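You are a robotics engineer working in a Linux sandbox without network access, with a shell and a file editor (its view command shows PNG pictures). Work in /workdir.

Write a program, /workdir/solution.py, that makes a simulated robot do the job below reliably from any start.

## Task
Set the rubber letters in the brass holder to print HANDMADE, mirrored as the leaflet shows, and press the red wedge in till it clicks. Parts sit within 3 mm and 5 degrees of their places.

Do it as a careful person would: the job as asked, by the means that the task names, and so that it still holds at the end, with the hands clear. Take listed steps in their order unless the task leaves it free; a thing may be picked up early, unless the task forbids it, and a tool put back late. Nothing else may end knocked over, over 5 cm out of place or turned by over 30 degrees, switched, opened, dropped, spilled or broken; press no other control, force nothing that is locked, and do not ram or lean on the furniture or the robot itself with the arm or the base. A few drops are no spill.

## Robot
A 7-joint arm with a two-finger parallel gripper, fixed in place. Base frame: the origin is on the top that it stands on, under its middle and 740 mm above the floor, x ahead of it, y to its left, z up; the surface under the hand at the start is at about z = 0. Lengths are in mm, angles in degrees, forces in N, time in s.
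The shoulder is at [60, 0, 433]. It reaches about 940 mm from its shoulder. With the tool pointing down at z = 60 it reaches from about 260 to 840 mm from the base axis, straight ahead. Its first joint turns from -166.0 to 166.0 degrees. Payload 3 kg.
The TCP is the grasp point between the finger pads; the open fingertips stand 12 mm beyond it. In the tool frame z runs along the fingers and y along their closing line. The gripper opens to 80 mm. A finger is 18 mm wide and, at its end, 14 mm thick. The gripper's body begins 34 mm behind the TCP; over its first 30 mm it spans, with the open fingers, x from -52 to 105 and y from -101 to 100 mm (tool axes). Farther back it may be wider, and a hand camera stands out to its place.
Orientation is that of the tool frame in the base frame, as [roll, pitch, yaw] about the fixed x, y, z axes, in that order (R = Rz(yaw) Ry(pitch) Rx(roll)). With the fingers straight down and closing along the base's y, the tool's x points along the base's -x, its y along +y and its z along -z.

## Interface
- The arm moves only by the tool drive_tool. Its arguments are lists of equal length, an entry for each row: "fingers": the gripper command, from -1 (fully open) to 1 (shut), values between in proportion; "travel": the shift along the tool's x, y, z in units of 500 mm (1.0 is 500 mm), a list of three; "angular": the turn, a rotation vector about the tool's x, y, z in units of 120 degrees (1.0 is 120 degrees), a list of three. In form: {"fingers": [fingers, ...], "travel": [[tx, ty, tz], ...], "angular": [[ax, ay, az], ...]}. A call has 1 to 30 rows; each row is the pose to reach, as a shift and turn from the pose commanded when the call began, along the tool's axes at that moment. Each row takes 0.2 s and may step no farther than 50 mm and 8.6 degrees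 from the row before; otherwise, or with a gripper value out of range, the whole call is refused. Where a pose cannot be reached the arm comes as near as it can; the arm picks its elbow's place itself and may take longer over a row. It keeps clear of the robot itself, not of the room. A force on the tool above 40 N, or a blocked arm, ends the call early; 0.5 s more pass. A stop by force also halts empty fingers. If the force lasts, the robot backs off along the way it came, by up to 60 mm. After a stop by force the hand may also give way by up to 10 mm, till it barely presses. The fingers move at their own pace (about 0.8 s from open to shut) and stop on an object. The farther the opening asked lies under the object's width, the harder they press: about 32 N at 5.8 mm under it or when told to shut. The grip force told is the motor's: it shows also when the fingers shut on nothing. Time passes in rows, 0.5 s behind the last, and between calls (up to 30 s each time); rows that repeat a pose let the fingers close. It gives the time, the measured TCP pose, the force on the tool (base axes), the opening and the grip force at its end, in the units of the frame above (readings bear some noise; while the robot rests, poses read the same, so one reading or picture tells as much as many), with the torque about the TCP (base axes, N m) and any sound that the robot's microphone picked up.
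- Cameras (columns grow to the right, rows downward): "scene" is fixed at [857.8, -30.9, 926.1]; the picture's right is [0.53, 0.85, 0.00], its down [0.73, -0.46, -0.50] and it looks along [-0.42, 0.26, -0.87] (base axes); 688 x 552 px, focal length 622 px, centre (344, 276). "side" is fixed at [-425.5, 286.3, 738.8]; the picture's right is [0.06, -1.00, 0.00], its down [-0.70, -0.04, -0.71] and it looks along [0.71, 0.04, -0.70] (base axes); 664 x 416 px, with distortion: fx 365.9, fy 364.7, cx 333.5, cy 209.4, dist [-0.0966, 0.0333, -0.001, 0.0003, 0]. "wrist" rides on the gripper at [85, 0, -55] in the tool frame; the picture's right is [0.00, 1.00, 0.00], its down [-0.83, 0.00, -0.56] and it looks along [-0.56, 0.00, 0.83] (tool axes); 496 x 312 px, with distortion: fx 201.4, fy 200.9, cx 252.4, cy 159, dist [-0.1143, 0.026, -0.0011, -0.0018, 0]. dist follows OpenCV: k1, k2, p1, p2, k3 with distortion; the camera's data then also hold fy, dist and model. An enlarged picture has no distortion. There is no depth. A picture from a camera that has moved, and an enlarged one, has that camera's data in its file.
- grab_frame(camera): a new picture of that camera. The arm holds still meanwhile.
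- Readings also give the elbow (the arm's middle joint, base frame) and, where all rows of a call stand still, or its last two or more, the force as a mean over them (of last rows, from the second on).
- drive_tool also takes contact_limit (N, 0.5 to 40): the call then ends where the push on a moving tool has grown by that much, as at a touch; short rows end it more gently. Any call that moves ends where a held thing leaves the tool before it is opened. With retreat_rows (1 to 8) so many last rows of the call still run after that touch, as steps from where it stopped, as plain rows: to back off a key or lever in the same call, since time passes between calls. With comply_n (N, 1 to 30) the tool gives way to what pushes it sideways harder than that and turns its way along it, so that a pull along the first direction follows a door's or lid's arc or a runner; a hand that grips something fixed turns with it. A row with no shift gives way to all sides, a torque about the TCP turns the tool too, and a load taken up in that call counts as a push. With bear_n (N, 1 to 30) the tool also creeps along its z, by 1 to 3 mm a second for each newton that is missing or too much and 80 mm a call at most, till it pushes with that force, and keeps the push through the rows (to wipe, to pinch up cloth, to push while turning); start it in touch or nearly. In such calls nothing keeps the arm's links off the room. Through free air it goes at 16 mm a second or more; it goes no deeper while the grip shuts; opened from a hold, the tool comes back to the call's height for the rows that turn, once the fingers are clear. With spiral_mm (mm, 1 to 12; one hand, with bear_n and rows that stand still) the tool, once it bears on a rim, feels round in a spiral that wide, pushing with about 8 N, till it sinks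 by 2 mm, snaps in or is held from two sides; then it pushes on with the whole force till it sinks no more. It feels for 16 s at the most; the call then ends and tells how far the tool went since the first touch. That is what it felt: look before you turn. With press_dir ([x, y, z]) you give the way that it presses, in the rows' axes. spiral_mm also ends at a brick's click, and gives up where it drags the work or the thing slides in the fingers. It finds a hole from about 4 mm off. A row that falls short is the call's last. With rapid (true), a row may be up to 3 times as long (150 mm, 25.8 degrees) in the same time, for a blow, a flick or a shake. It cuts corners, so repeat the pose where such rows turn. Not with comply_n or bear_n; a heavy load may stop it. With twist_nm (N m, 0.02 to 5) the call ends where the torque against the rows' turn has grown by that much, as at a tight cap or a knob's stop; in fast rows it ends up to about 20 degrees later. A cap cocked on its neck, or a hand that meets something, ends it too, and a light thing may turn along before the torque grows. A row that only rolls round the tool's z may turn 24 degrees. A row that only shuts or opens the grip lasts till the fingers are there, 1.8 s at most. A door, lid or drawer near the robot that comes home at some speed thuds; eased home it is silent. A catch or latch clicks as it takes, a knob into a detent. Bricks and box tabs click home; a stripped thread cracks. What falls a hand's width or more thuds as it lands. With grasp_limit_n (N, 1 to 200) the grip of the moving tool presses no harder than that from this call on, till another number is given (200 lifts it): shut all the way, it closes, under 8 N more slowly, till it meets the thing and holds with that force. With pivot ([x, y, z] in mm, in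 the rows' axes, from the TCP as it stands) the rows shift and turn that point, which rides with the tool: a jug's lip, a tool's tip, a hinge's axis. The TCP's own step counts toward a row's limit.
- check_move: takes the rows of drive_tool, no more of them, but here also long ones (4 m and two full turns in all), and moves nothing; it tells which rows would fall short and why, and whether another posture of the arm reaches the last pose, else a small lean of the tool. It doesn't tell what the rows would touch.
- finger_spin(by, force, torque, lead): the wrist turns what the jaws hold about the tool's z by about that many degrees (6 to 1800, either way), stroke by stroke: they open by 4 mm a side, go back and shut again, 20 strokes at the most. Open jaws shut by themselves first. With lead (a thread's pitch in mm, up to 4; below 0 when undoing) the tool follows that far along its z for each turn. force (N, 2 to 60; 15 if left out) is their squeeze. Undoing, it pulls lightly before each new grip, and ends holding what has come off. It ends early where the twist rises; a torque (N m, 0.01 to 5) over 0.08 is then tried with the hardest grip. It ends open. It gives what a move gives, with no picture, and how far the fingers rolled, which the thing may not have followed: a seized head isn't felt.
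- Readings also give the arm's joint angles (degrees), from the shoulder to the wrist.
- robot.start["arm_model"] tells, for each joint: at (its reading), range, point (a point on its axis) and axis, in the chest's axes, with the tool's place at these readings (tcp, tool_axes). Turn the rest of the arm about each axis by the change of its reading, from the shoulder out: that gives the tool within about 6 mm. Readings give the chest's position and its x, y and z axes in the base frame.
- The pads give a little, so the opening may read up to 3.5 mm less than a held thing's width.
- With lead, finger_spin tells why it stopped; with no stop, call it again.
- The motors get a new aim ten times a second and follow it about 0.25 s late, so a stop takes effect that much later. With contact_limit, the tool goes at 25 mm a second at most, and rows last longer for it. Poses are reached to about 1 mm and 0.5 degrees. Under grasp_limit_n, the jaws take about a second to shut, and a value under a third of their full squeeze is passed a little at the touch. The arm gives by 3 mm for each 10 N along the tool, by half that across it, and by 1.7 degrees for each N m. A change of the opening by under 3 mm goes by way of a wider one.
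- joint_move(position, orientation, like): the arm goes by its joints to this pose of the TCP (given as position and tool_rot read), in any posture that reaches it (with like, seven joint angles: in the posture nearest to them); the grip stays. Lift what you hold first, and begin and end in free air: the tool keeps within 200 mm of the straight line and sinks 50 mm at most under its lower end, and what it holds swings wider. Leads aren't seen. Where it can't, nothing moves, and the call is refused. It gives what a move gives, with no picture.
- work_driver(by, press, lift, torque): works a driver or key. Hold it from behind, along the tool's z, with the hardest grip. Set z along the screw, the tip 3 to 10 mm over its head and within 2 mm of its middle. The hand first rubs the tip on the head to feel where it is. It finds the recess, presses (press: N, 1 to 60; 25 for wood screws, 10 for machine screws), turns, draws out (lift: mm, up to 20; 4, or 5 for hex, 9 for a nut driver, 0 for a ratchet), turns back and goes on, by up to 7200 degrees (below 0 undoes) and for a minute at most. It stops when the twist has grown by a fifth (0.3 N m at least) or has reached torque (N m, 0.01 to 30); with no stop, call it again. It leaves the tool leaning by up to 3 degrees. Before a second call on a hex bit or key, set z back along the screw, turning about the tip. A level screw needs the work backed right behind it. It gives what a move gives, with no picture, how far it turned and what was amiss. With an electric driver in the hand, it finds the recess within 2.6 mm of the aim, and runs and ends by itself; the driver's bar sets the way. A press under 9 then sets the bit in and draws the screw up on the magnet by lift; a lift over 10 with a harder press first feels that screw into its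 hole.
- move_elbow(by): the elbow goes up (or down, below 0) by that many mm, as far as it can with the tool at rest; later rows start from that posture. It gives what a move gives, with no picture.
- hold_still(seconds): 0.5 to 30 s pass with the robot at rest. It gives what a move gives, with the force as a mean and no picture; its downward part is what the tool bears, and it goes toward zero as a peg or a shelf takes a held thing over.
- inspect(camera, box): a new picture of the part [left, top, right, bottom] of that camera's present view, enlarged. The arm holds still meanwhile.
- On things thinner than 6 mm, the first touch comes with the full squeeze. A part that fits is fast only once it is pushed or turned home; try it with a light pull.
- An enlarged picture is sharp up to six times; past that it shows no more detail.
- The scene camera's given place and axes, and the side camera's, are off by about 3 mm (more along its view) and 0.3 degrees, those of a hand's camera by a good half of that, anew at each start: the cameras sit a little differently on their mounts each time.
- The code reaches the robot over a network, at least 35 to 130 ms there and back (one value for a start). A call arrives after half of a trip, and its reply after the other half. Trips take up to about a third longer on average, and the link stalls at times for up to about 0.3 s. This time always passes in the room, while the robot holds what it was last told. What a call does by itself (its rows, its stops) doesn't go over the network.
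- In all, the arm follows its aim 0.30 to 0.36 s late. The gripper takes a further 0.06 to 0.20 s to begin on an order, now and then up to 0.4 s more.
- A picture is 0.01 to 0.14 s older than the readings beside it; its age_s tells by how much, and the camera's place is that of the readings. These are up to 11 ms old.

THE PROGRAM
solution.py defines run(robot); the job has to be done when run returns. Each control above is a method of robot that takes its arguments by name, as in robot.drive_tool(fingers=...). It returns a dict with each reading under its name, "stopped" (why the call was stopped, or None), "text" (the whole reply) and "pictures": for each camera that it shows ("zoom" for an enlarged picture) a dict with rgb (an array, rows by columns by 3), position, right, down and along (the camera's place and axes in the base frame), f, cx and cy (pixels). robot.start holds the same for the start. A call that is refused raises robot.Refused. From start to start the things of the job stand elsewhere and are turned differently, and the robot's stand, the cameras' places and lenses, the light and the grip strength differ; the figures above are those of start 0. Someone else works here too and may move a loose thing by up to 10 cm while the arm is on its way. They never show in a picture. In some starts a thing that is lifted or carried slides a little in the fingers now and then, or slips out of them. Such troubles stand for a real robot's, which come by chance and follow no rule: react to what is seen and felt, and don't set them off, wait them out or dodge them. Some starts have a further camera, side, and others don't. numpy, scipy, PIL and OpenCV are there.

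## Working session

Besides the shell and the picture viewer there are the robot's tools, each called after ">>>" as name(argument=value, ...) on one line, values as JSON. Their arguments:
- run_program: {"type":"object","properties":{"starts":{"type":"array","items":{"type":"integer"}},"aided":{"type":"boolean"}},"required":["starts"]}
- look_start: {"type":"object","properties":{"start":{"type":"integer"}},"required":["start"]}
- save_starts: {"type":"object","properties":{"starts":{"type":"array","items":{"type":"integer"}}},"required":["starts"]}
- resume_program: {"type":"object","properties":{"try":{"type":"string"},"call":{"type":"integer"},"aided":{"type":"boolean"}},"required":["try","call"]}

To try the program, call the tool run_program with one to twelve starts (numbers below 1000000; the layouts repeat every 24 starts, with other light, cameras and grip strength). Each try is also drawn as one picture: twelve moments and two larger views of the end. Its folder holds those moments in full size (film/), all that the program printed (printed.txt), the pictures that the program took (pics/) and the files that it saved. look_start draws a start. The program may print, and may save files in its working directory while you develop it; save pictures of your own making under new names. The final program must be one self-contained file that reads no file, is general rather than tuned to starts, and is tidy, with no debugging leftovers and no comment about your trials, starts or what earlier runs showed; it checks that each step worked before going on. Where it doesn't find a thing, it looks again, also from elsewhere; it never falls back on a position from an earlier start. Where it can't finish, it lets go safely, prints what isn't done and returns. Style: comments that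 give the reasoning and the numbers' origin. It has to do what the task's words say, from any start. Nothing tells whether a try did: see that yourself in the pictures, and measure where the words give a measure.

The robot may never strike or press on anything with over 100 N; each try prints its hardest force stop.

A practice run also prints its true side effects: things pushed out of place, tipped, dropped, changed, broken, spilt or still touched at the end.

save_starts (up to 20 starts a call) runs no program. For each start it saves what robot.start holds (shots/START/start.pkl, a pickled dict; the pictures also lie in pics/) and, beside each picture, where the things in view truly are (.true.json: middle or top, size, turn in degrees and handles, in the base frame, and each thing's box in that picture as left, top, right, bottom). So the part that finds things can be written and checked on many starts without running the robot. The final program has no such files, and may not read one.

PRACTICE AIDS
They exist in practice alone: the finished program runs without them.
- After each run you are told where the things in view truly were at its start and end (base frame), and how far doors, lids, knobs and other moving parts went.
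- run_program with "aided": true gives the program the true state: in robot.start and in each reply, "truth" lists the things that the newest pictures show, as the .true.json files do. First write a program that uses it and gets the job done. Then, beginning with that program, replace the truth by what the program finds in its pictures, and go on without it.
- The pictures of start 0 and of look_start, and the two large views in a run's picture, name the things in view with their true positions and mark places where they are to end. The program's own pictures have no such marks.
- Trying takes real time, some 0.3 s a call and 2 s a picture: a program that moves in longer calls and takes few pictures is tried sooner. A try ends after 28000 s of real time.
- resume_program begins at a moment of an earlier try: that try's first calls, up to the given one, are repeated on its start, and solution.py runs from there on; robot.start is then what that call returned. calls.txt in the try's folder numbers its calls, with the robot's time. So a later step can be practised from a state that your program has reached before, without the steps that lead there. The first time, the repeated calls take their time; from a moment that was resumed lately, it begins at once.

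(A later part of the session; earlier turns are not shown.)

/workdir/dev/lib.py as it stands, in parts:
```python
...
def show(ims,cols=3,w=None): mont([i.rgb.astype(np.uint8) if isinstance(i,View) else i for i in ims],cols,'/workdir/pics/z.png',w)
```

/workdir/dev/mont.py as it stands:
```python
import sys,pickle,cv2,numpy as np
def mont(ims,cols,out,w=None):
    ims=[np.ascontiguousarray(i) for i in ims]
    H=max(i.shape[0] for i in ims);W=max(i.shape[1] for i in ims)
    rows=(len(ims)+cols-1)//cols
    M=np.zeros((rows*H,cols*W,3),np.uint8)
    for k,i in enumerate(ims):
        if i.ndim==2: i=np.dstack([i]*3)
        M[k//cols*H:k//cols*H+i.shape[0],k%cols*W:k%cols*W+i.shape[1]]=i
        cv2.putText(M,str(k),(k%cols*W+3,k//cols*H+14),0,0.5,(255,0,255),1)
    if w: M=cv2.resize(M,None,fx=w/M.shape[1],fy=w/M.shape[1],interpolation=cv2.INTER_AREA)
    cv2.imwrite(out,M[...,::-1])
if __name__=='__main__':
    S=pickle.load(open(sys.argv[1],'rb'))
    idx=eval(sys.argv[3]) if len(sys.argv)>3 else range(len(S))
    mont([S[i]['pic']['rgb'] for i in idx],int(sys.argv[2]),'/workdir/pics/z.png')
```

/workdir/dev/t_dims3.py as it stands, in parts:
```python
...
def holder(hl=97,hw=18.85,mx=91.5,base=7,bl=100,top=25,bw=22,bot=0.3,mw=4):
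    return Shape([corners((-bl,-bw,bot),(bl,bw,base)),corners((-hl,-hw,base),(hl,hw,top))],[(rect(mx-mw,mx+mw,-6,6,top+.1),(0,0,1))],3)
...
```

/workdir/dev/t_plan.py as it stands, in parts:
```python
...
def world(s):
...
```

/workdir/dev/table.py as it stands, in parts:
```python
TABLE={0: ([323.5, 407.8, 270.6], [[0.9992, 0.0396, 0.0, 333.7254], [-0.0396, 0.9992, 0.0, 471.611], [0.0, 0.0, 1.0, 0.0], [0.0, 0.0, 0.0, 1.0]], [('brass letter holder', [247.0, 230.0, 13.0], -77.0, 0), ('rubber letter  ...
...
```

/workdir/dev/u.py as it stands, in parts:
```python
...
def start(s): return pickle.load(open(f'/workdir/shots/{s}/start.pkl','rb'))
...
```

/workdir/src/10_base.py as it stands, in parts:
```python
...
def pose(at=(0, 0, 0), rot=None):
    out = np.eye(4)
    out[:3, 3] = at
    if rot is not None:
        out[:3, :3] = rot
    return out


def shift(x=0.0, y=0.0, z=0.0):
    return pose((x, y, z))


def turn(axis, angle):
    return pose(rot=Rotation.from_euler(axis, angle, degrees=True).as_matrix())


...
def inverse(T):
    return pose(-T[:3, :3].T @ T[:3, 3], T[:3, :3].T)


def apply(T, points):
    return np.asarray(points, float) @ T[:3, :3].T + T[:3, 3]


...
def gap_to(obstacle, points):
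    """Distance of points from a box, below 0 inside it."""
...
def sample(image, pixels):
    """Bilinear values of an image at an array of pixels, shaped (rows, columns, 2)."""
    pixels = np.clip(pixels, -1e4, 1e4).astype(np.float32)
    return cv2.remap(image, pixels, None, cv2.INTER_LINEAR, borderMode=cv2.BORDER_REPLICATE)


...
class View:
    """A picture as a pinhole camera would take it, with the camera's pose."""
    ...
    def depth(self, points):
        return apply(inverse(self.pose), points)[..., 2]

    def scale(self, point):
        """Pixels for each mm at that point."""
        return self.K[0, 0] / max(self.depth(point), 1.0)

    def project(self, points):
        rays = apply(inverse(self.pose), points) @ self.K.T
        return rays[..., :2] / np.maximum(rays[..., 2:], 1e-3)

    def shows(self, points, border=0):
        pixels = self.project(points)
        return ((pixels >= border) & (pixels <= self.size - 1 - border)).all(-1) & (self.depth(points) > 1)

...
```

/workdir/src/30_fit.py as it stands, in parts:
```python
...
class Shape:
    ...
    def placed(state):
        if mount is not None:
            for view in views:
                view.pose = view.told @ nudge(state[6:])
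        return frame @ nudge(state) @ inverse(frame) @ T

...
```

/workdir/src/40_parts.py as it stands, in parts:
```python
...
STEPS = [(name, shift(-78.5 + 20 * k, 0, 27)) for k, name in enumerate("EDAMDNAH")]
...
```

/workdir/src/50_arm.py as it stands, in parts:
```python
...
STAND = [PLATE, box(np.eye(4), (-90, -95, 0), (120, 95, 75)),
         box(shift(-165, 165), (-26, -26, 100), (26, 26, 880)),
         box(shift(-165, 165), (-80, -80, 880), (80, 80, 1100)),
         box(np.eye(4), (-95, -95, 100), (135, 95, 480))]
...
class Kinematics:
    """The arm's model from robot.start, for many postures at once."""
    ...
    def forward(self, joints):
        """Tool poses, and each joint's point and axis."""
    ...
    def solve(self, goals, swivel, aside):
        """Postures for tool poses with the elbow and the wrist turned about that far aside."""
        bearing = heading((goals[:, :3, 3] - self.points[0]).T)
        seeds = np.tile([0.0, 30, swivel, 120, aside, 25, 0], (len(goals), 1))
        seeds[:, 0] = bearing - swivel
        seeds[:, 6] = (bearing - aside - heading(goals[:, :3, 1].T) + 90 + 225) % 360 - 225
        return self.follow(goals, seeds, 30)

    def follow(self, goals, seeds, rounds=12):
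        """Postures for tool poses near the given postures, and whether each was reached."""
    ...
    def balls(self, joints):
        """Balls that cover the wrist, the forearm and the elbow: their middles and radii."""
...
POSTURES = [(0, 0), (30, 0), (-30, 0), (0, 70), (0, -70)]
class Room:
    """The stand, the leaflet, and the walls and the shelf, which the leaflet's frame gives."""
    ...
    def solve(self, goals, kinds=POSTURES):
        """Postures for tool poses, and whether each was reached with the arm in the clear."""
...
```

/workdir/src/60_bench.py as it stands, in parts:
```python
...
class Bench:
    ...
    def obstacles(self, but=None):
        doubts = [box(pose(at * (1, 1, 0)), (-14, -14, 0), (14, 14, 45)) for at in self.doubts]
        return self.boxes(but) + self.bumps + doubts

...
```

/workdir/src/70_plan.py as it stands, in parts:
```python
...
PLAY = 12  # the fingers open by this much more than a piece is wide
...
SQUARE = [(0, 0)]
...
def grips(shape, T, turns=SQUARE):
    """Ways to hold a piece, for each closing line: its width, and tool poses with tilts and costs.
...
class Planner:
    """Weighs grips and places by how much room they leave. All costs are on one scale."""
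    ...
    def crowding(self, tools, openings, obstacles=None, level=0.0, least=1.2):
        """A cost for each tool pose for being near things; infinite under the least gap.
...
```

```bash
cd /workdir/dev && export OMP_NUM_THREADS=1 && cat > t_w.py <<'E'
from t_plan import *
s,k=3,7
a,b=world(s)
a.room=b.room=Room(a.kinematics,pose((362.2,425.6,0))@turn('z',2.6))
P=Planner(b)
for (name,slot),p in list(zip(STEPS,list(b.loose)))[:k]:
    p.pose=b.holder@slot; b.loose.remove(p); b.placed.append(p)
p=b.loose[0]; slot=STEPS[k][1]
obs=b.obstacles(p)
def who(J):
    m,r=a.kinematics.balls(J); G=np.array([gap_to(o,m)[0]-r for o in a.room.walls+STAND[:-1]]); i=np.unravel_index(G.argmin(),G.shape); return i,G.min().round(1)
for width,tools,tilts,costs in grips(p.shape,p.pose,SQUARE):
    c=P.crowding(tools,[width,width+PLAY],obs,p.level); ok=np.isfinite(c)
    for t in np.unique(tilts[ok]):
        i=np.argmin(np.where(tilts==t,costs+c,np.inf)); 
        for kind in POSTURES+[(30,-70),(-30,-70),(30,70),(-30,70),(0,-110),(-20,-110),(20,-110)]:
            J,r=a.kinematics.solve(tools[i][None],*kind)
            if r[0]:
                up=[shift(z=z)@tools[i] for z in (0,28,60)]
                Q,rr=a.kinematics.follow(up,J[0],20)
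                print(t,kind,J[0].round(),who(J),rr,[who(q) for q in Q[1:]],P.crowding(np.array(up),[width+PLAY],obs,least=0.2))
E
python t_w.py
```

```text
45 (0, 0) [154.  73. -43. 135.  13. -10. -89.] ((np.int64(7), np.int64(8)), np.float64(-42.4)) [ True False False] [((np.int64(7), np.int64(8)), np.float64(-50.3)), ((np.int64(7), np.int64(8)), np.float64(-62.1))] [10.    9.04  6.5 ]
45 (30, 0) [154.  73. -43. 135.  14. -10. -90.] ((np.int64(7), np.int64(8)), np.float64(-42.4)) [ True False False] [((np.int64(7), np.int64(8)), np.float64(-50.3)), ((np.int64(7), np.int64(8)), np.float64(-62.1))] [10.    9.04  6.5 ]
45 (-30, 0) [154.  73. -44. 135.  11. -10. -87.] ((np.int64(7), np.int64(8)), np.float64(-42.5)) [ True False False] [((np.int64(7), np.int64(8)), np.float64(-50.4)), ((np.int64(7), np.int64(8)), np.float64(-62.1))] [10.    9.04  6.5 ]
45 (0, 70) [ 139.   70.  -25.  116.  100.  -21. -181.] ((np.int64(7), np.int64(9)), np.float64(-52.9)) [ True  True  True] [((np.int64(7), np.int64(9)), np.float64(-56.7)), ((np.int64(7), np.int64(9)), np.float64(-61.6))] [10.    9.04  6.5 ]
45 (0, -70) [  96.   44.   -3.  126. -107.   40.  -12.] ((np.int64(3), np.int64(8)), np.float64(10.4)) [ True  True  True] [((np.int64(3), np.int64(7)), np.float64(-3.6)), ((np.int64(3), np.int64(7)), np.float64(-13.2))] [10.    9.04  6.5 ]
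45 (30, -70) [  67.   48.   24.  128. -115.   57.  -19.] ((np.int64(3), np.int64(9)), np.float64(11.8)) [ True  True  True] [((np.int64(3), np.int64(7)), np.float64(7.0)), ((np.int64(3), np.int64(7)), np.float64(-4.9))] [10.    9.04  6.5 ]
45 (-30, -70) [126.  51. -31. 125. -98.  20.  -6.] ((np.int64(7), np.int64(9)), np.float64(-8.4)) [ True  True  True] [((np.int64(7), np.int64(9)), np.float64(-15.2)), ((np.int64(7), np.int64(9)), np.float64(-20.8))] [10.    9.04  6.5 ]
45 (30, 70) [ 135.   68.  -21.  116.   95.  -25. -178.] ((np.int64(7), np.int64(9)), np.float64(-40.8)) [ True  True  True] [((np.int64(7), np.int64(9)), np.float64(-57.1)), ((np.int64(7), np.int64(9)), np.float64(-61.4))] [10.    9.04  6.5 ]
45 (-30, 70) [ 143.   73.  -29.  113.  111.  -18. -190.] ((np.int64(7), np.int64(9)), np.float64(-53.4)) [ True  True  True] [((np.int64(7), np.int64(9)), np.float64(-55.2)), ((np.int64(7), np.int64(9)), np.float64(-61.6))] [10.    9.04  6.5 ]
45 (0, -110) [  93.   44.    0.  126. -108.   42.  -13.] ((np.int64(3), np.int64(8)), np.float64(11.2)) [ True  True  True] [((np.int64(3), np.int64(7)), np.float64(-3.6)), ((np.int64(3), np.int64(7)), np.float64(-13.1))] [10.    9.04  6.5 ]
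45 (-20, -110) [ 112.   47.  -18.  125. -102.   30.   -9.] ((np.int64(3), np.int64(8)), np.float64(9.7)) [ True  True  True] [((np.int64(3), np.int64(7)), np.float64(0.7)), ((np.int64(3), np.int64(7)), np.float64(-10.7))] [10.    9.04  6.5 ]
45 (20, -110) [  73.   46.   19.  128. -113.   53.  -17.] ((np.int64(3), np.int64(9)), np.float64(10.6)) [ True  True  True] [((np.int64(3), np.int64(7)), np.float64(2.6)), ((np.int64(3), np.int64(7)), np.float64(-8.2))] [10.    9.04  6.5 ]
50 (0, 70) [ 143.   75.  -28.  112.  107.  -23. -184.] ((np.int64(7), np.int64(9)), np.float64(-53.9)) [ True  True  True] [((np.int64(7), np.int64(9)), np.float64(-47.1)), ((np.int64(7), np.int64(9)), np.float64(-49.4))] [7.1  6.88 6.88]
50 (0, -70) [  98.   46.   -3.  126. -107.   45.  -10.] ((np.int64(3), np.int64(8)), np.float64(6.1)) [ True  True  True] [((np.int64(3), np.int64(7)), np.float64(0.9)), ((np.int64(3), np.int64(7)), np.float64(-11.1))] [7.1  6.88 6.88]
50 (30, -70) [  69.   49.   24.  128. -116.   63.  -17.] ((np.int64(3), np.int64(9)), np.float64(7.4)) [ True  True  True] [((np.int64(3), np.int64(7)), np.float64(10.7)), ((np.int64(3), np.int64(7)), np.float64(-3.6))] [7.1  6.88 6.88]
50 (-30, -70) [128.  53. -31. 125. -97.  25.  -4.] ((np.int64(7), np.int64(9)), np.float64(-14.7)) [ True  True  True] [((np.int64(7), np.int64(9)), np.float64(-22.1)), ((np.int64(7), np.int64(9)), np.float64(-29.1))] [7.1  6.88 6.88]
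50 (30, 70) [ 139.   73.  -25.  113.  101.  -26. -180.] ((np.int64(7), np.int64(9)), np.float64(-53.1)) [ True  True  True] [((np.int64(7), np.int64(9)), np.float64(-48.8)), ((np.int64(7), np.int64(9)), np.float64(-50.2))] [7.1  6.88 6.88]
50 (-30, 70) [ 146.   77.  -31.  110.  116.  -20. -191.] ((np.int64(7), np.int64(9)), np.float64(-47.9)) [ True  True  True] [((np.int64(7), np.int64(9)), np.float64(-46.3)), ((np.int64(7), np.int64(9)), np.float64(-49.0))] [7.1  6.88 6.88]
50 (0, -110) [  95.   45.    0.  126. -108.   47.  -11.] ((np.int64(3), np.int64(8)), np.float64(6.6)) [ True  True  True] [((np.int64(3), np.int64(7)), np.float64(0.8)), ((np.int64(3), np.int64(7)), np.float64(-11.2))] [7.1  6.88 6.88]
50 (-20, -110) [ 114.   48.  -18.  125. -102.   35.   -7.] ((np.int64(3), np.int64(8)), np.float64(7.3)) [ True  True  True] [((np.int64(3), np.int64(7)), np.float64(6.1)), ((np.int64(3), np.int64(7)), np.float64(-7.5))] [7.1  6.88 6.88]
50 (20, -110) [  75.   48.   19.  127. -114.   59.  -15.] ((np.int64(3), np.int64(9)), np.float64(6.7)) [ True  True  True] [((np.int64(3), np.int64(7)), np.float64(6.5)), ((np.int64(3), np.int64(7)), np.float64(-6.8))] [7.1  6.88 6.88]
-40 (0, 0) [147.  68. -41. 136.  11. -11.  86.] ((np.int64(7), np.int64(9)), np.float64(-54.5)) [ True  True False] [((np.int64(7), np.int64(9)), np.float64(-54.3)), ((np.int64(7), np.int64(9)), np.float64(-54.9))] [11.55 10.35 10.35]
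-40 (30, 0) [147.  68. -41. 135.  13. -11.  84.] ((np.int64(7), np.int64(9)), np.float64(-54.5)) [ True  True False] [((np.int64(7), np.int64(9)), np.float64(-54.1)), ((np.int64(7), np.int64(9)), np.float64(-54.6))] [11.55 10.35 10.35]
-40 (-30, 0) [147.  68. -42. 136.   9. -11.  88.] ((np.int64(7), np.int64(9)), np.float64(-54.6)) [ True  True False] [((np.int64(7), np.int64(9)), np.float64(-54.5)), ((np.int64(7), np.int64(9)), np.float64(-55.2))] [11.55 10.35 10.35]
-40 (0, 70) [133.  65. -22. 119.  91. -20.   2.] ((np.int64(7), np.int64(9)), np.float64(-34.3)) [ True  True  True] [((np.int64(7), np.int64(9)), np.float64(-44.2)), ((np.int64(7), np.int64(9)), np.float64(-45.4))] [11.55 10.35 10.35]
-40 (0, -70) [148.  68. -44. 136.  -3. -11.  99.] ((np.int64(7), np.int64(9)), np.float64(-55.2)) [ True False False] [((np.int64(7), np.int64(9)), np.float64(-55.7)), ((np.int64(7), np.int64(9)), np.float64(-57.2))] [11.55 10.35 10.35]
-40 (30, -70) [148.  68. -44. 136.  -1. -11.  97.] ((np.int64(7), np.int64(9)), np.float64(-55.1)) [ True False False] [((np.int64(7), np.int64(9)), np.float64(-55.5)), ((np.int64(7), np.int64(9)), np.float64(-56.9))] [11.55 10.35 10.35]
-40 (30, 70) [127.  63. -17. 119.  88. -25.   2.] ((np.int64(7), np.int64(9)), np.float64(-17.2)) [ True  True  True] [((np.int64(7), np.int64(9)), np.float64(-41.7)), ((np.int64(7), np.int64(9)), np.float64(-43.4))] [11.55 10.35 10.35]
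-40 (-30, 70) [140.  69. -30. 113. 118. -14. -21.] ((np.int64(7), np.int64(9)), np.float64(-52.2)) [ True  True  True] [((np.int64(7), np.int64(9)), np.float64(-52.1)), ((np.int64(7), np.int64(9)), np.float64(-51.9))] [11.55 10.35 10.35]
-40 (0, -110) [  94.   44.   -4.  125. -106.   33. -195.] ((np.int64(3), np.int64(7)), np.float64(8.2)) [ True  True  True] [((np.int64(3), np.int64(7)), np.float64(-8.0)), ((np.int64(3), np.int64(7)), np.float64(-16.1))] [11.55 10.35 10.35]
-40 (-20, -110) [ 110.   46.  -19.  125. -102.   23. -192.] ((np.int64(3), np.int64(8)), np.float64(11.2)) [ True  True  True] [((np.int64(3), np.int64(7)), np.float64(-3.8)), ((np.int64(3), np.int64(7)), np.float64(-14.3))] [11.55 10.35 10.35]
-40 (20, -110) [  78.   44.   11.  126. -110.   42. -199.] ((np.int64(3), np.int64(7)), np.float64(11.1)) [ True  True  True] [((np.int64(3), np.int64(7)), np.float64(-6.5)), ((np.int64(3), np.int64(7)), np.float64(-15.4))] [11.55 10.35 10.35]
-30 (0, 0) [134.  58. -35. 136.   5. -11.  79.] ((np.int64(7), np.int64(9)), np.float64(-28.3)) [ True  True  True] [((np.int64(7), np.int64(9)), np.float64(-38.3)), ((np.int64(7), np.int64(9)), np.float64(-52.7))] [12.55 12.46 12.46]
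-30 (30, 0) [134.  58. -35. 136.   5. -11.  80.] ((np.int64(7), np.int64(9)), np.float64(-28.2)) [ True  True  True] [((np.int64(7), np.int64(9)), np.float64(-38.3)), ((np.int64(7), np.int64(9)), np.float64(-52.5))] [12.55 12.46 12.46]
-30 (-30, 0) [134.  58. -35. 136.   5. -11.  80.] ((np.int64(7), np.int64(9)), np.float64(-28.2)) [ True  True  True] [((np.int64(7), np.int64(9)), np.float64(-38.2)), ((np.int64(7), np.int64(9)), np.float64(-52.5))] [12.55 12.46 12.46]
-30 (0, 70) [120.  58. -13. 119.  92. -19. -10.] ((np.int64(3), np.int64(8)), np.float64(-3.5)) [ True  True  True] [((np.int64(7), np.int64(9)), np.float64(-8.3)), ((np.int64(7), np.int64(9)), np.float64(-8.8))] [12.55 12.46 12.46]
-30 (0, -70) [135.  59. -40. 135. -16. -11.  99.] ((np.int64(7), np.int64(9)), np.float64(-25.6)) [ True  True  True] [((np.int64(7), np.int64(9)), np.float64(-34.2)), ((np.int64(7), np.int64(9)), np.float64(-46.9))] [12.55 12.46 12.46]
-30 (30, -70) [135.  58. -39. 136. -13. -11.  96.] ((np.int64(7), np.int64(9)), np.float64(-26.1)) [ True  True  True] [((np.int64(7), np.int64(9)), np.float64(-35.0)), ((np.int64(7), np.int64(9)), np.float64(-47.9))] [12.55 12.46 12.46]
-30 (-30, -70) [135.  59. -40. 135. -19. -11. 102.] ((np.int64(7), np.int64(9)), np.float64(-25.1)) [ True  True  True] [((np.int64(7), np.int64(9)), np.float64(-33.6)), ((np.int64(7), np.int64(9)), np.float64(-46.0))] [12.55 12.46 12.46]
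-30 (30, 70) [113.  56.  -6. 119.  88. -24.  -9.] ((np.int64(3), np.int64(8)), np.float64(-9.6)) [ True  True  True] [((np.int64(7), np.int64(9)), np.float64(-4.7)), ((np.int64(7), np.int64(9)), np.float64(-4.9))] [12.55 12.46 12.46]
-30 (-30, 70) [126.  59. -19. 116. 105. -15. -20.] ((np.int64(7), np.int64(9)), np.float64(-14.5)) [ True  True  True] [((np.int64(7), np.int64(9)), np.float64(-11.9)), ((np.int64(7), np.int64(9)), np.float64(-11.3))] [12.55 12.46 12.46]
-30 (0, -110) [  95.   44.   -9.  124. -101.   19. -202.] ((np.int64(3), np.int64(7)), np.float64(6.2)) [ True False False] [((np.int64(3), np.int64(7)), np.float64(1.5)), ((np.int64(3), np.int64(7)), np.float64(-16.4))] [12.55 12.46 12.46]
-30 (-20, -110) [ 111.   48.  -25.  123.  -96.    9. -199.] ((np.int64(3), np.int64(8)), np.float64(10.4)) [ True False False] [((np.int64(3), np.int64(7)), np.float64(1.6)), ((np.int64(7), np.int64(9)), np.float64(-22.3))] [12.55 12.46 12.46]
-30 (20, -110) [  91.   43.   -5.  125. -102.   22. -203.] ((np.int64(3), np.int64(7)), np.float64(5.8)) [ True False False] [((np.int64(3), np.int64(7)), np.float64(1.5)), ((np.int64(7), np.int64(9)), np.float64(-22.8))] [12.55 12.46 12.46]
-20 (0, 0) [119.  50. -26. 135.  -1.  -8.  74.] ((np.int64(3), np.int64(8)), np.float64(9.1)) [ True  True  True] [((np.int64(7), np.int64(9)), np.float64(1.8)), ((np.int64(7), np.int64(9)), np.float64(-9.5))] [34.7  34.66 34.66]
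-20 (30, 0) [119.  50. -27. 135.  -6.  -8.  78.] ((np.int64(3), np.int64(8)), np.float64(9.4)) [ True  True  True] [((np.int64(7), np.int64(9)), np.float64(4.1)), ((np.int64(7), np.int64(9)), np.float64(-6.2))] [34.7  34.66 34.66]
-20 (-30, 0) [119.  50. -25. 135.   3.  -8.  71.] ((np.int64(3), np.int64(8)), np.float64(8.8)) [ True  True  True] [((np.int64(7), np.int64(9)), np.float64(0.1)), ((np.int64(7), np.int64(9)), np.float64(-12.2))] [34.7  34.66 34.66]
-20 (0, 70) [124.  53. -20. 128.  66.  -4.  16.] ((np.int64(7), np.int64(9)), np.float64(-13.2)) [ True  True  True] [((np.int64(7), np.int64(9)), np.float64(-31.7)), ((np.int64(7), np.int64(9)), np.float64(-52.4))] [34.7  34.66 34.66]
-20 (0, -70) [118.  50. -30. 133. -32.  -8. 101.] ((np.int64(3), np.int64(8)), np.float64(10.2)) [ True  True  True] [((np.int64(3), np.int64(7)), np.float64(15.4)), ((np.int64(3), np.int64(7)), np.float64(3.6))] [34.7  34.66 34.66]
-20 (30, -70) [118.  50. -30. 134. -30.  -8. 100.] ((np.int64(3), np.int64(8)), np.float64(10.2)) [ True  True  True] [((np.int64(3), np.int64(7)), np.float64(16.1)), ((np.int64(3), np.int64(7)), np.float64(4.3))] [34.7  34.66 34.66]
-20 (-30, -70) [118.  50. -30. 133. -33.  -8. 102.] ((np.int64(3), np.int64(8)), np.float64(10.2)) [ True  True  True] [((np.int64(3), np.int64(7)), np.float64(15.2)), ((np.int64(3), np.int64(7)), np.float64(3.4))] [34.7  34.66 34.66]
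-20 (30, 70) [122.  52. -19. 129.  60.  -5.  20.] ((np.int64(7), np.int64(9)), np.float64(-9.4)) [ True  True  True] [((np.int64(7), np.int64(9)), np.float64(-28.5)), ((np.int64(7), np.int64(9)), np.float64(-50.1))] [34.7  34.66 34.66]
-20 (-30, 70) [130.  56. -25. 125.  78.   1.   7.] ((np.int64(7), np.int64(9)), np.float64(-26.7)) [ True  True  True] [((np.int64(7), np.int64(9)), np.float64(-41.1)), ((np.int64(7), np.int64(9)), np.float64(-58.7))] [34.7  34.66 34.66]
```

```bash
cd /workdir/dev && export OMP_NUM_THREADS=1 && cat u.py && sed -n 1,179p ../src/10_base.py && python - <<'E'
from lib import *
from table import TABLE
ims=[]
for s in (3,0,1,7):
    st=start(s); L=np.array(TABLE[s][1])
    for c,p in st['pictures'].items():
        if c=='wrist': continue
        v=View(p); im=np.ascontiguousarray(p['rgb']).copy()
        for (y,z,col) in ((-50,570,(255,0,0)),(200,0,(0,255,0)),(-20,600,(0,255,255))):
            P=apply(L,[(x,y,z) for x in range(-900,700,30)]); P=P[v.depth(P)>50]
            if c=='side':
                q=cv2.projectPoints(apply(inverse(v.pose),P),np.zeros(3),np.zeros(3),v.K,v.dist*0)[0][:,0]; 
            else: q=v.project(P)
            if c=='side': im=v.rgb.astype(np.uint8) if y==-50 else im
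            for u in q:
                if abs(u).max()<2000: cv2.circle(im,tuple(int(t) for t in u),1,col,-1)
        ims.append(im)
show(ims,3)
E
```

```text
import sys,pickle,cv2,numpy as np,json,glob
sys.path.insert(0,'/workdir/dev')
from mont import mont
def start(s): return pickle.load(open(f'/workdir/shots/{s}/start.pkl','rb'))
def truth(s):
    th={}
    for f in glob.glob(f'/workdir/shots/{s}/pics/*.true.json'):
        for t in json.load(open(f))['things']: th[(t['name'],tuple(t['centre']))]=t
    return list(th.values())
def proj(p,X):
    X=np.asarray(X,float); C=np.array([p['right'],p['down'],p['along']])
    x=(X-p['position'])@C.T; z=np.maximum(x[...,2],1e-3); a=x[...,0]/z;b=x[...,1]/z
    if p.get('dist') is not None:
        k1,k2,p1,p2,k3=p['dist']; r=a*a+b*b; g=1+k1*r+k2*r*r
        a,b=a*g+2*p1*a*b+p2*(r+2*a*a),b*g+p1*(r+2*b*b)+2*p2*a*b
    return np.stack([p['cx']+p['f']*a,p['cy']+p.get('fy',p['f'])*b],-1)
def plane(p,o,u,v,ur,vr,k):
    U,V=np.meshgrid(np.arange(ur[0],ur[1],1/k),np.arange(vr[1],vr[0],-1/k))
    X=np.array(o)+U[...,None]*np.array(u)+V[...,None]*np.array(v)
    m=proj(p,X).astype(np.float32)
    return cv2.remap(p['rgb'],m[...,0],m[...,1],cv2.INTER_LINEAR)
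def grid(im,ur,vr,k,step):
    im=im.copy()
    for u in np.arange(np.ceil(ur[0]/step)*step,ur[1],step):
        x=int(round((u-ur[0])*k)); im[::3,x]=(0,255,0); cv2.putText(im,'%g'%u,(x+1,im.shape[0]-3),0,0.33,(0,255,255),1)
    for v in np.arange(np.ceil(vr[0]/step)*step,vr[1],step):
        y=min(im.shape[0]-1,int(round((vr[1]-v)*k))); im[y,::3]=(0,255,0); cv2.putText(im,'%g'%v,(1,y-1),0,0.33,(0,255,255),1)
    return im
"""Sets the rubber letters in the brass holder to print HANDMADE and locks them with the wedge.

Lengths are in mm, angles in degrees, forces in N. A pose is a 4 x 4 matrix into the base frame.
"""
import collections
import copy
import itertools

import cv2
import numpy as np
from scipy.optimize import minimize
from scipy.spatial import ConvexHull
from scipy.spatial.transform import Rotation


# ---------------------------------------------------------------------------------------------
# Poses and pictures
# ---------------------------------------------------------------------------------------------

UP = np.array([0.0, 0.0, 1.0])


def pose(at=(0, 0, 0), rot=None):
    out = np.eye(4)
    out[:3, 3] = at
    if rot is not None:
        out[:3, :3] = rot
    return out


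def shift(x=0.0, y=0.0, z=0.0):
    return pose((x, y, z))


def turn(axis, angle):
    return pose(rot=Rotation.from_euler(axis, angle, degrees=True).as_matrix())


def nudge(step):
    """The pose of a small step: three shifts and a rotation vector."""
    return pose(step[:3], Rotation.from_rotvec(step[3:6], degrees=True).as_matrix())


def step_of(T):
    return np.r_[T[:3, 3], Rotation.from_matrix(T[:3, :3]).as_rotvec(degrees=True)]


def inverse(T):
    return pose(-T[:3, :3].T @ T[:3, 3], T[:3, :3].T)


def apply(T, points):
    return np.asarray(points, float) @ T[:3, :3].T + T[:3, 3]


def heading(vector):
    return np.degrees(np.arctan2(vector[1], vector[0]))


def length(vector):
    return np.linalg.norm(vector, axis=-1)


def apart(A, B):
    """Distance and angle between two poses."""
    step = step_of(inverse(A) @ B)
    return length(step[:3]), length(step[3:])


def corners(low, high):
    return np.array(list(itertools.product(*zip(low, high))), float)


def skin(low, high, pitch):
    """Points all over the faces of a box."""
    axes = [np.linspace(a, b, max(2, int(np.ceil((b - a) / pitch)) + 1)) for a, b in zip(low, high)]
    points = np.array(list(itertools.product(*axes)))
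    return points[(np.isclose(points, low) | np.isclose(points, high)).any(1)]


def box(frame, low, high):
    """A box: the pose of its middle and its half sizes."""
    low, high = np.array(low, float), np.array(high, float)
    return frame @ pose((low + high) / 2), (high - low) / 2


def moved(T, boxes):
    return [(T @ middle, half) for middle, half in boxes]


def gap_to(obstacle, points):
    """Distance of points from a box, below 0 inside it."""
    middle, half = obstacle
    local = inverse(middle)[:3].astype(np.float32)
    flat = np.moveaxis(points, -1, 0).reshape(3, -1).astype(np.float32, copy=False)
    over = np.abs(local[:, :3] @ flat + local[:, 3:]) - np.float32(half)[:, None]
    gaps = np.sqrt((np.maximum(over, 0) ** 2).sum(0)) + np.minimum(over.max(0), 0)
    return gaps.reshape(np.shape(points)[:-1])


def hidden(boxes, eye, points, grow=-0.4):
    """Whether a box, grown by that much, is between an eye and each point."""
    blocked = np.zeros(np.broadcast(eye, points).shape[:-1], bool)
    for middle, half in boxes:
        begin, end = apply(inverse(middle), eye), apply(inverse(middle), points)
        cuts = [(side * (half + grow) - begin) / (end - begin + 1e-9) for side in (-1, 1)]
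        blocked |= np.minimum(*cuts).max(-1).clip(0) < np.maximum(*cuts).min(-1).clip(None, 1)
    return blocked


def sample(image, pixels):
    """Bilinear values of an image at an array of pixels, shaped (rows, columns, 2)."""
    pixels = np.clip(pixels, -1e4, 1e4).astype(np.float32)
    return cv2.remap(image, pixels, None, cv2.INTER_LINEAR, borderMode=cv2.BORDER_REPLICATE)


def blur(image, sigma):
    return cv2.GaussianBlur(image, (0, 0), sigma)


class View:
    """A picture as a pinhole camera would take it, with the camera's pose."""

    def __init__(self, picture, mount=None):
        axes = np.array([picture["right"], picture["down"], picture["along"]], float).T
        self.told = pose(picture["position"], Rotation.from_matrix(axes).as_matrix())
        self.pose = self.told if mount is None else self.told @ mount
        self.K = np.array([[picture["f"], 0, picture["cx"]],
                           [0, picture.get("fy") or picture["f"], picture["cy"]], [0, 0, 1]], float)
        self.dist = np.array(picture["dist"] if picture.get("dist") is not None else np.zeros(5))
        rgb = np.ascontiguousarray(picture["rgb"][..., :3])
        if self.dist.any():
            rgb = cv2.undistort(rgb, self.K, self.dist)
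        self.rgb = rgb.astype(np.float32)
        self.size = np.array(rgb.shape[1::-1])
        self.screens = []  # boxes that were in the way when it was taken

    @property
    def eye(self):
        return self.pose[:3, 3]

    def depth(self, points):
        return apply(inverse(self.pose), points)[..., 2]

    def scale(self, point):
        """Pixels for each mm at that point."""
        return self.K[0, 0] / max(self.depth(point), 1.0)

    def project(self, points):
        rays = apply(inverse(self.pose), points) @ self.K.T
        return rays[..., :2] / np.maximum(rays[..., 2:], 1e-3)

    def shows(self, points, border=0):
        pixels = self.project(points)
        return ((pixels >= border) & (pixels <= self.size - 1 - border)).all(-1) & (self.depth(points) > 1)

    def on_plane(self, pixels, point, normal=UP):
        """Where the rays through these pixels meet a plane that faces the camera."""
        pixels = np.asarray(pixels, float)
        rays = np.concatenate([pixels, np.ones_like(pixels[..., :1])], -1)
        rays = rays @ np.linalg.inv(self.K).T @ self.pose[:3, :3].T
        return self.eye + rays * ((point - self.eye) @ normal) / np.minimum(rays @ normal, -1e-6)[..., None]

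    def around(self, point, scale, half):
        """The square of the view round a point, at that many pixels for each mm; black beyond its edges."""
        zoom = scale / self.scale(point)
        warp = np.c_[np.eye(2) * zoom, half - zoom * self.project(point)]
        part = copy.copy(self)
        part.K, part.size = np.vstack([warp, (0, 0, 1)]) @ self.K, np.full(2, 2 * half + 1)
        part.rgb = cv2.warpAffine(blur(self.rgb, 0.4 / zoom), warp, (2 * half + 1,) * 2)
        return part

    def flatten(self, image, plane, cell, size, border=cv2.BORDER_REPLICATE):
        """An image of this view, resampled in cells on the xy plane of a pose, from its origin."""
        local = inverse(self.pose) @ plane
        warp = self.K @ np.c_[local[:3, :2] * cell, local[:3, 3]]
        return cv2.warpPerspective(image, warp, size, flags=cv2.INTER_LINEAR | cv2.WARP_INVERSE_MAP,
                                   borderMode=border)
```

View /workdir/pics/z.png

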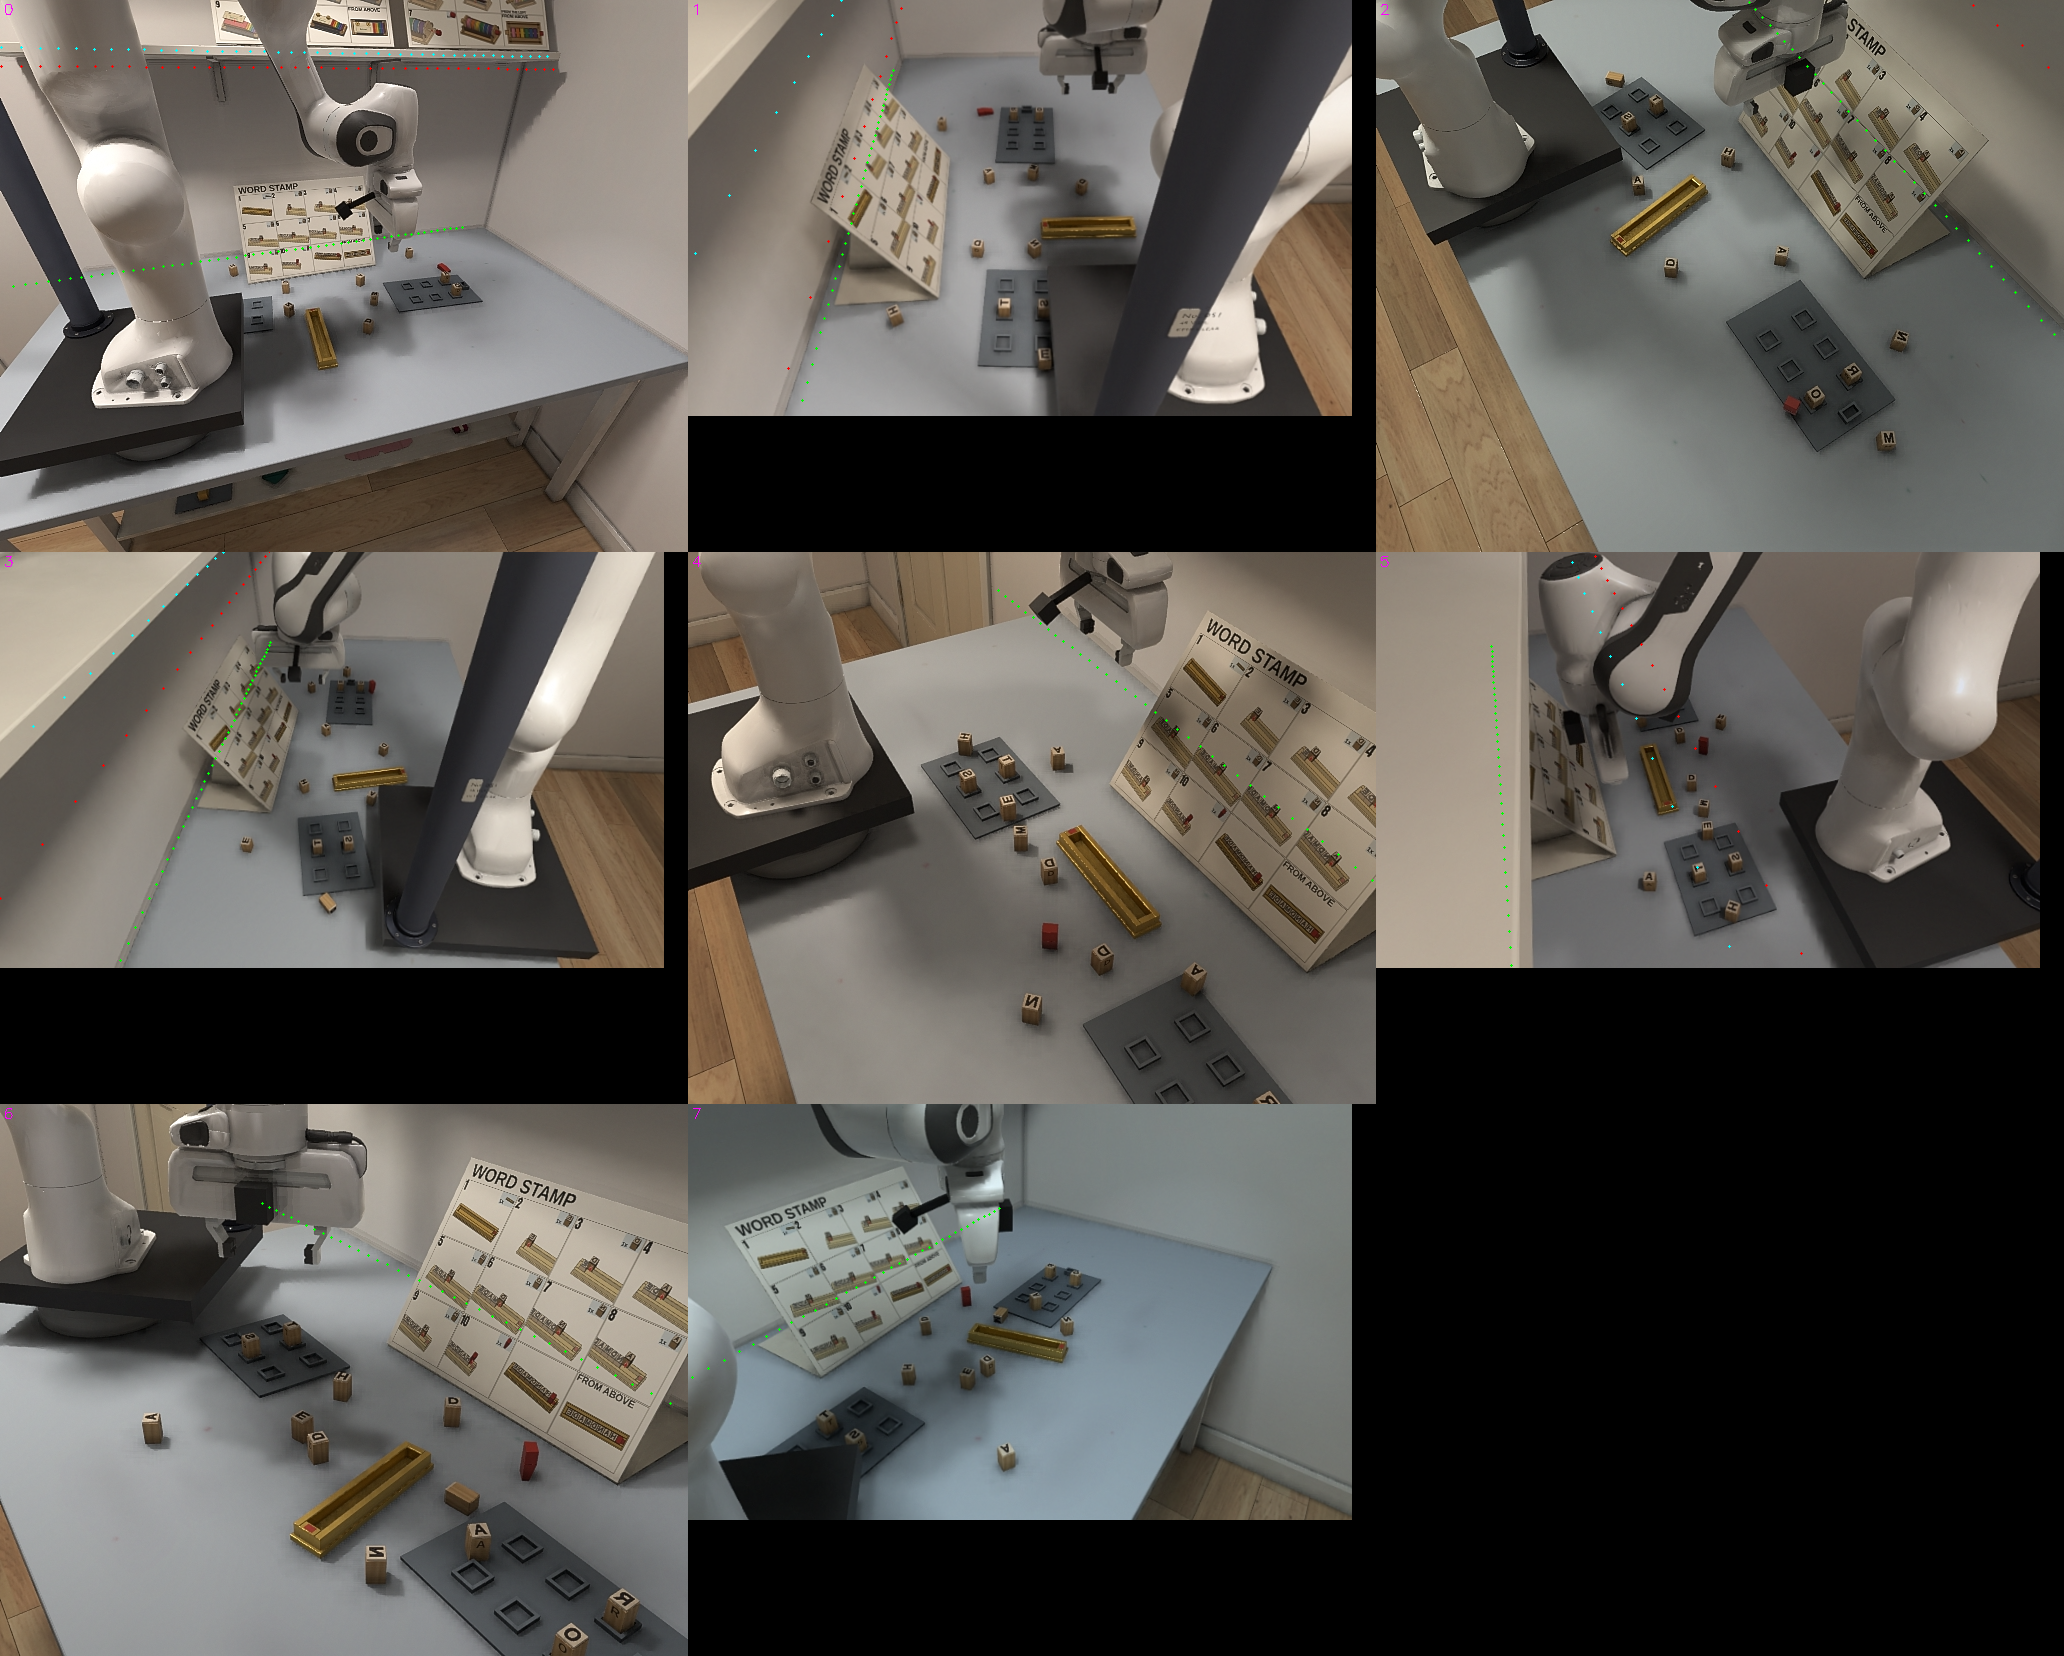

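```bash
cd /workdir/dev && export OMP_NUM_THREADS=1 && python - <<'E'
from lib import *
from table import TABLE
# rectify onto horizontal plane z=600 in leaflet frame, for all starts/cameras which see there
ims=[]
for s in range(24):
    st=start(s); L=np.array(TABLE[s][1])
    for c,p in st['pictures'].items():
        v=View(p); e=apply(inverse(L),v.eye)
        pts=apply(L,[(x,0,600) for x in range(-700,700,50)])
        if v.shows(pts).sum()>=3:
            U,Vv=np.meshgrid(np.arange(-800,700,3.),np.arange(200,-100,-3.))
            X=apply(L,np.stack([U,Vv,0*U+600],-1)); im=sample(v.rgb,v.project(X)); im[~v.shows(X)]=0
            im=im.astype(np.uint8)
            for y in (-50,0,50,100): im[(200-y)//3,::6]=(255,0,0) if y==0 else (0,255,0)
            cv2.putText(im,'%d %s %s'%(s,c,e.round()),(30,10),0,0.4,(255,255,0),1)
            ims.append(im)
print(len(ims)); show(ims,3)
E
```

```text
24
```

View /workdir/pics/z.png

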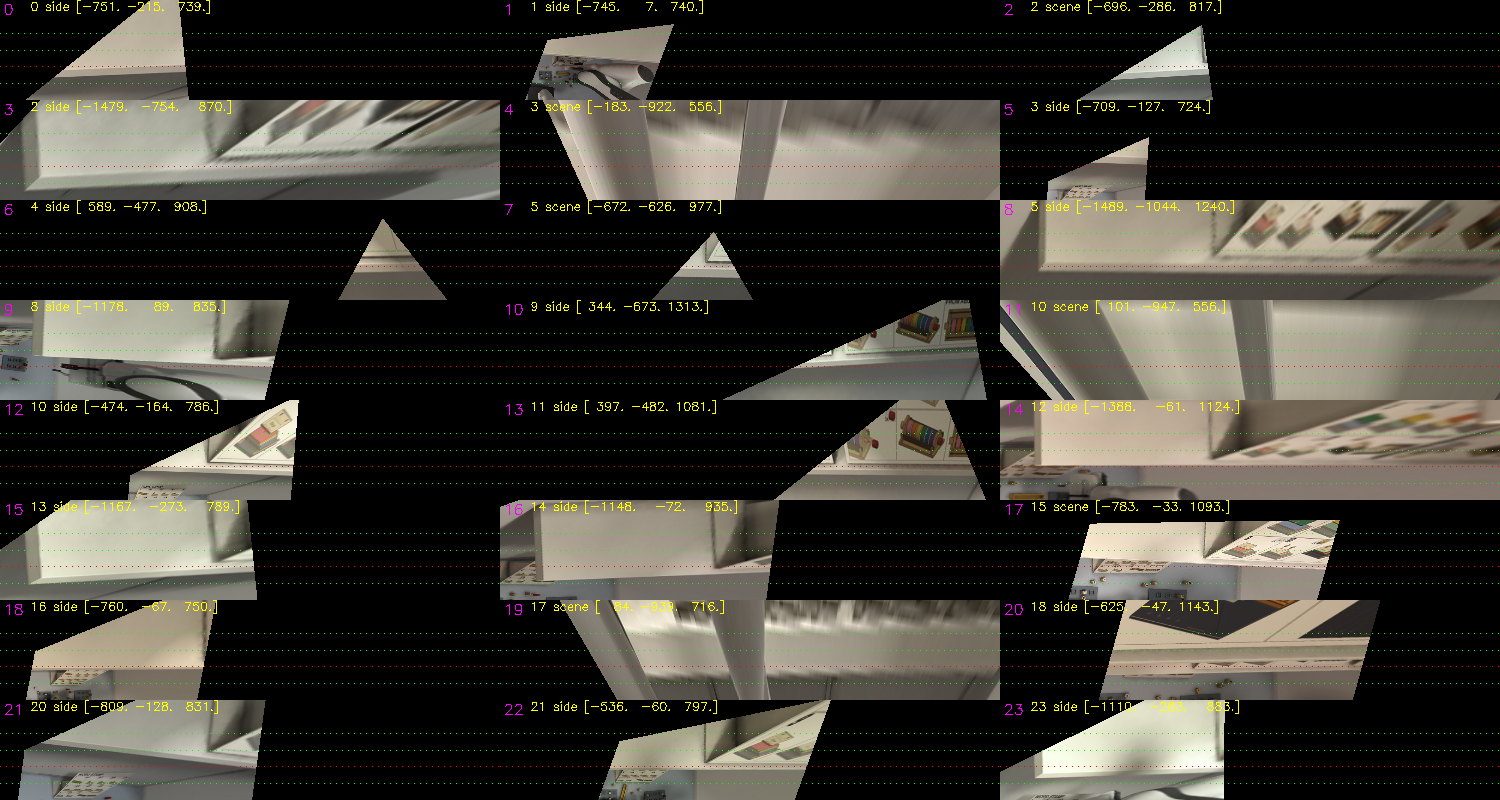

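```bash
cd /workdir/dev && export OMP_NUM_THREADS=1 && python - <<'E'
from t_plan import *
ims=[]
for s,c in ((3,'scene'),(2,'side'),(10,'scene'),(5,'side'),(17,'scene'),(9,'side')):
    st=start(s); K=Kinematics(st); J=np.array(st['joint angles']); v=View(st['pictures'][c]); im=cv2.resize(v.rgb.astype(np.uint8),None,fx=1,fy=1)
    m,r=K.balls(J); 
    tools,P,A=K.forward(J); wrist=P[0,5]; a5=A[0,4]; a6=A[0,5]
    print(s,(P[0,3]-wrist)@a5, (P[0,4]-wrist), (P[0,3]-wrist)@a6)
    def draw(p,r,col):
        if v.depth(p)>100: cv2.circle(im,tuple(int(t) for t in v.project(p)),int(r*v.scale(p)),col,1)
    for p,q in zip(m[0],r): draw(p,q,(255,0,0))
    sg=np.sign((P[0,3]-wrist)@a5)
    for d,side,q in ((290,0,62),(220,0,62),(120,0,10),(120,70,45)): draw(wrist+sg*d*a5+side*a6,q,(0,255,0))
    ims.append(im)
show(ims,3)
E
```

```text
3 -384.00933928466105 [ 0. -0.  0.] -0.15534369400090683
2 -383.99335125480405 [0. 0. 0.] 0.1433301744048014
10 -383.99749084460075 [ 0. -0.  0.] -0.4692477718373879
5 -383.95057816181793 [-0.  0.  0.] -0.8336779893896498
17 -384.0950273011974 [0. 0. 0.] -0.020370076286028254
9 -383.99610606280527 [0. 0. 0.] -0.8594524560507204
```

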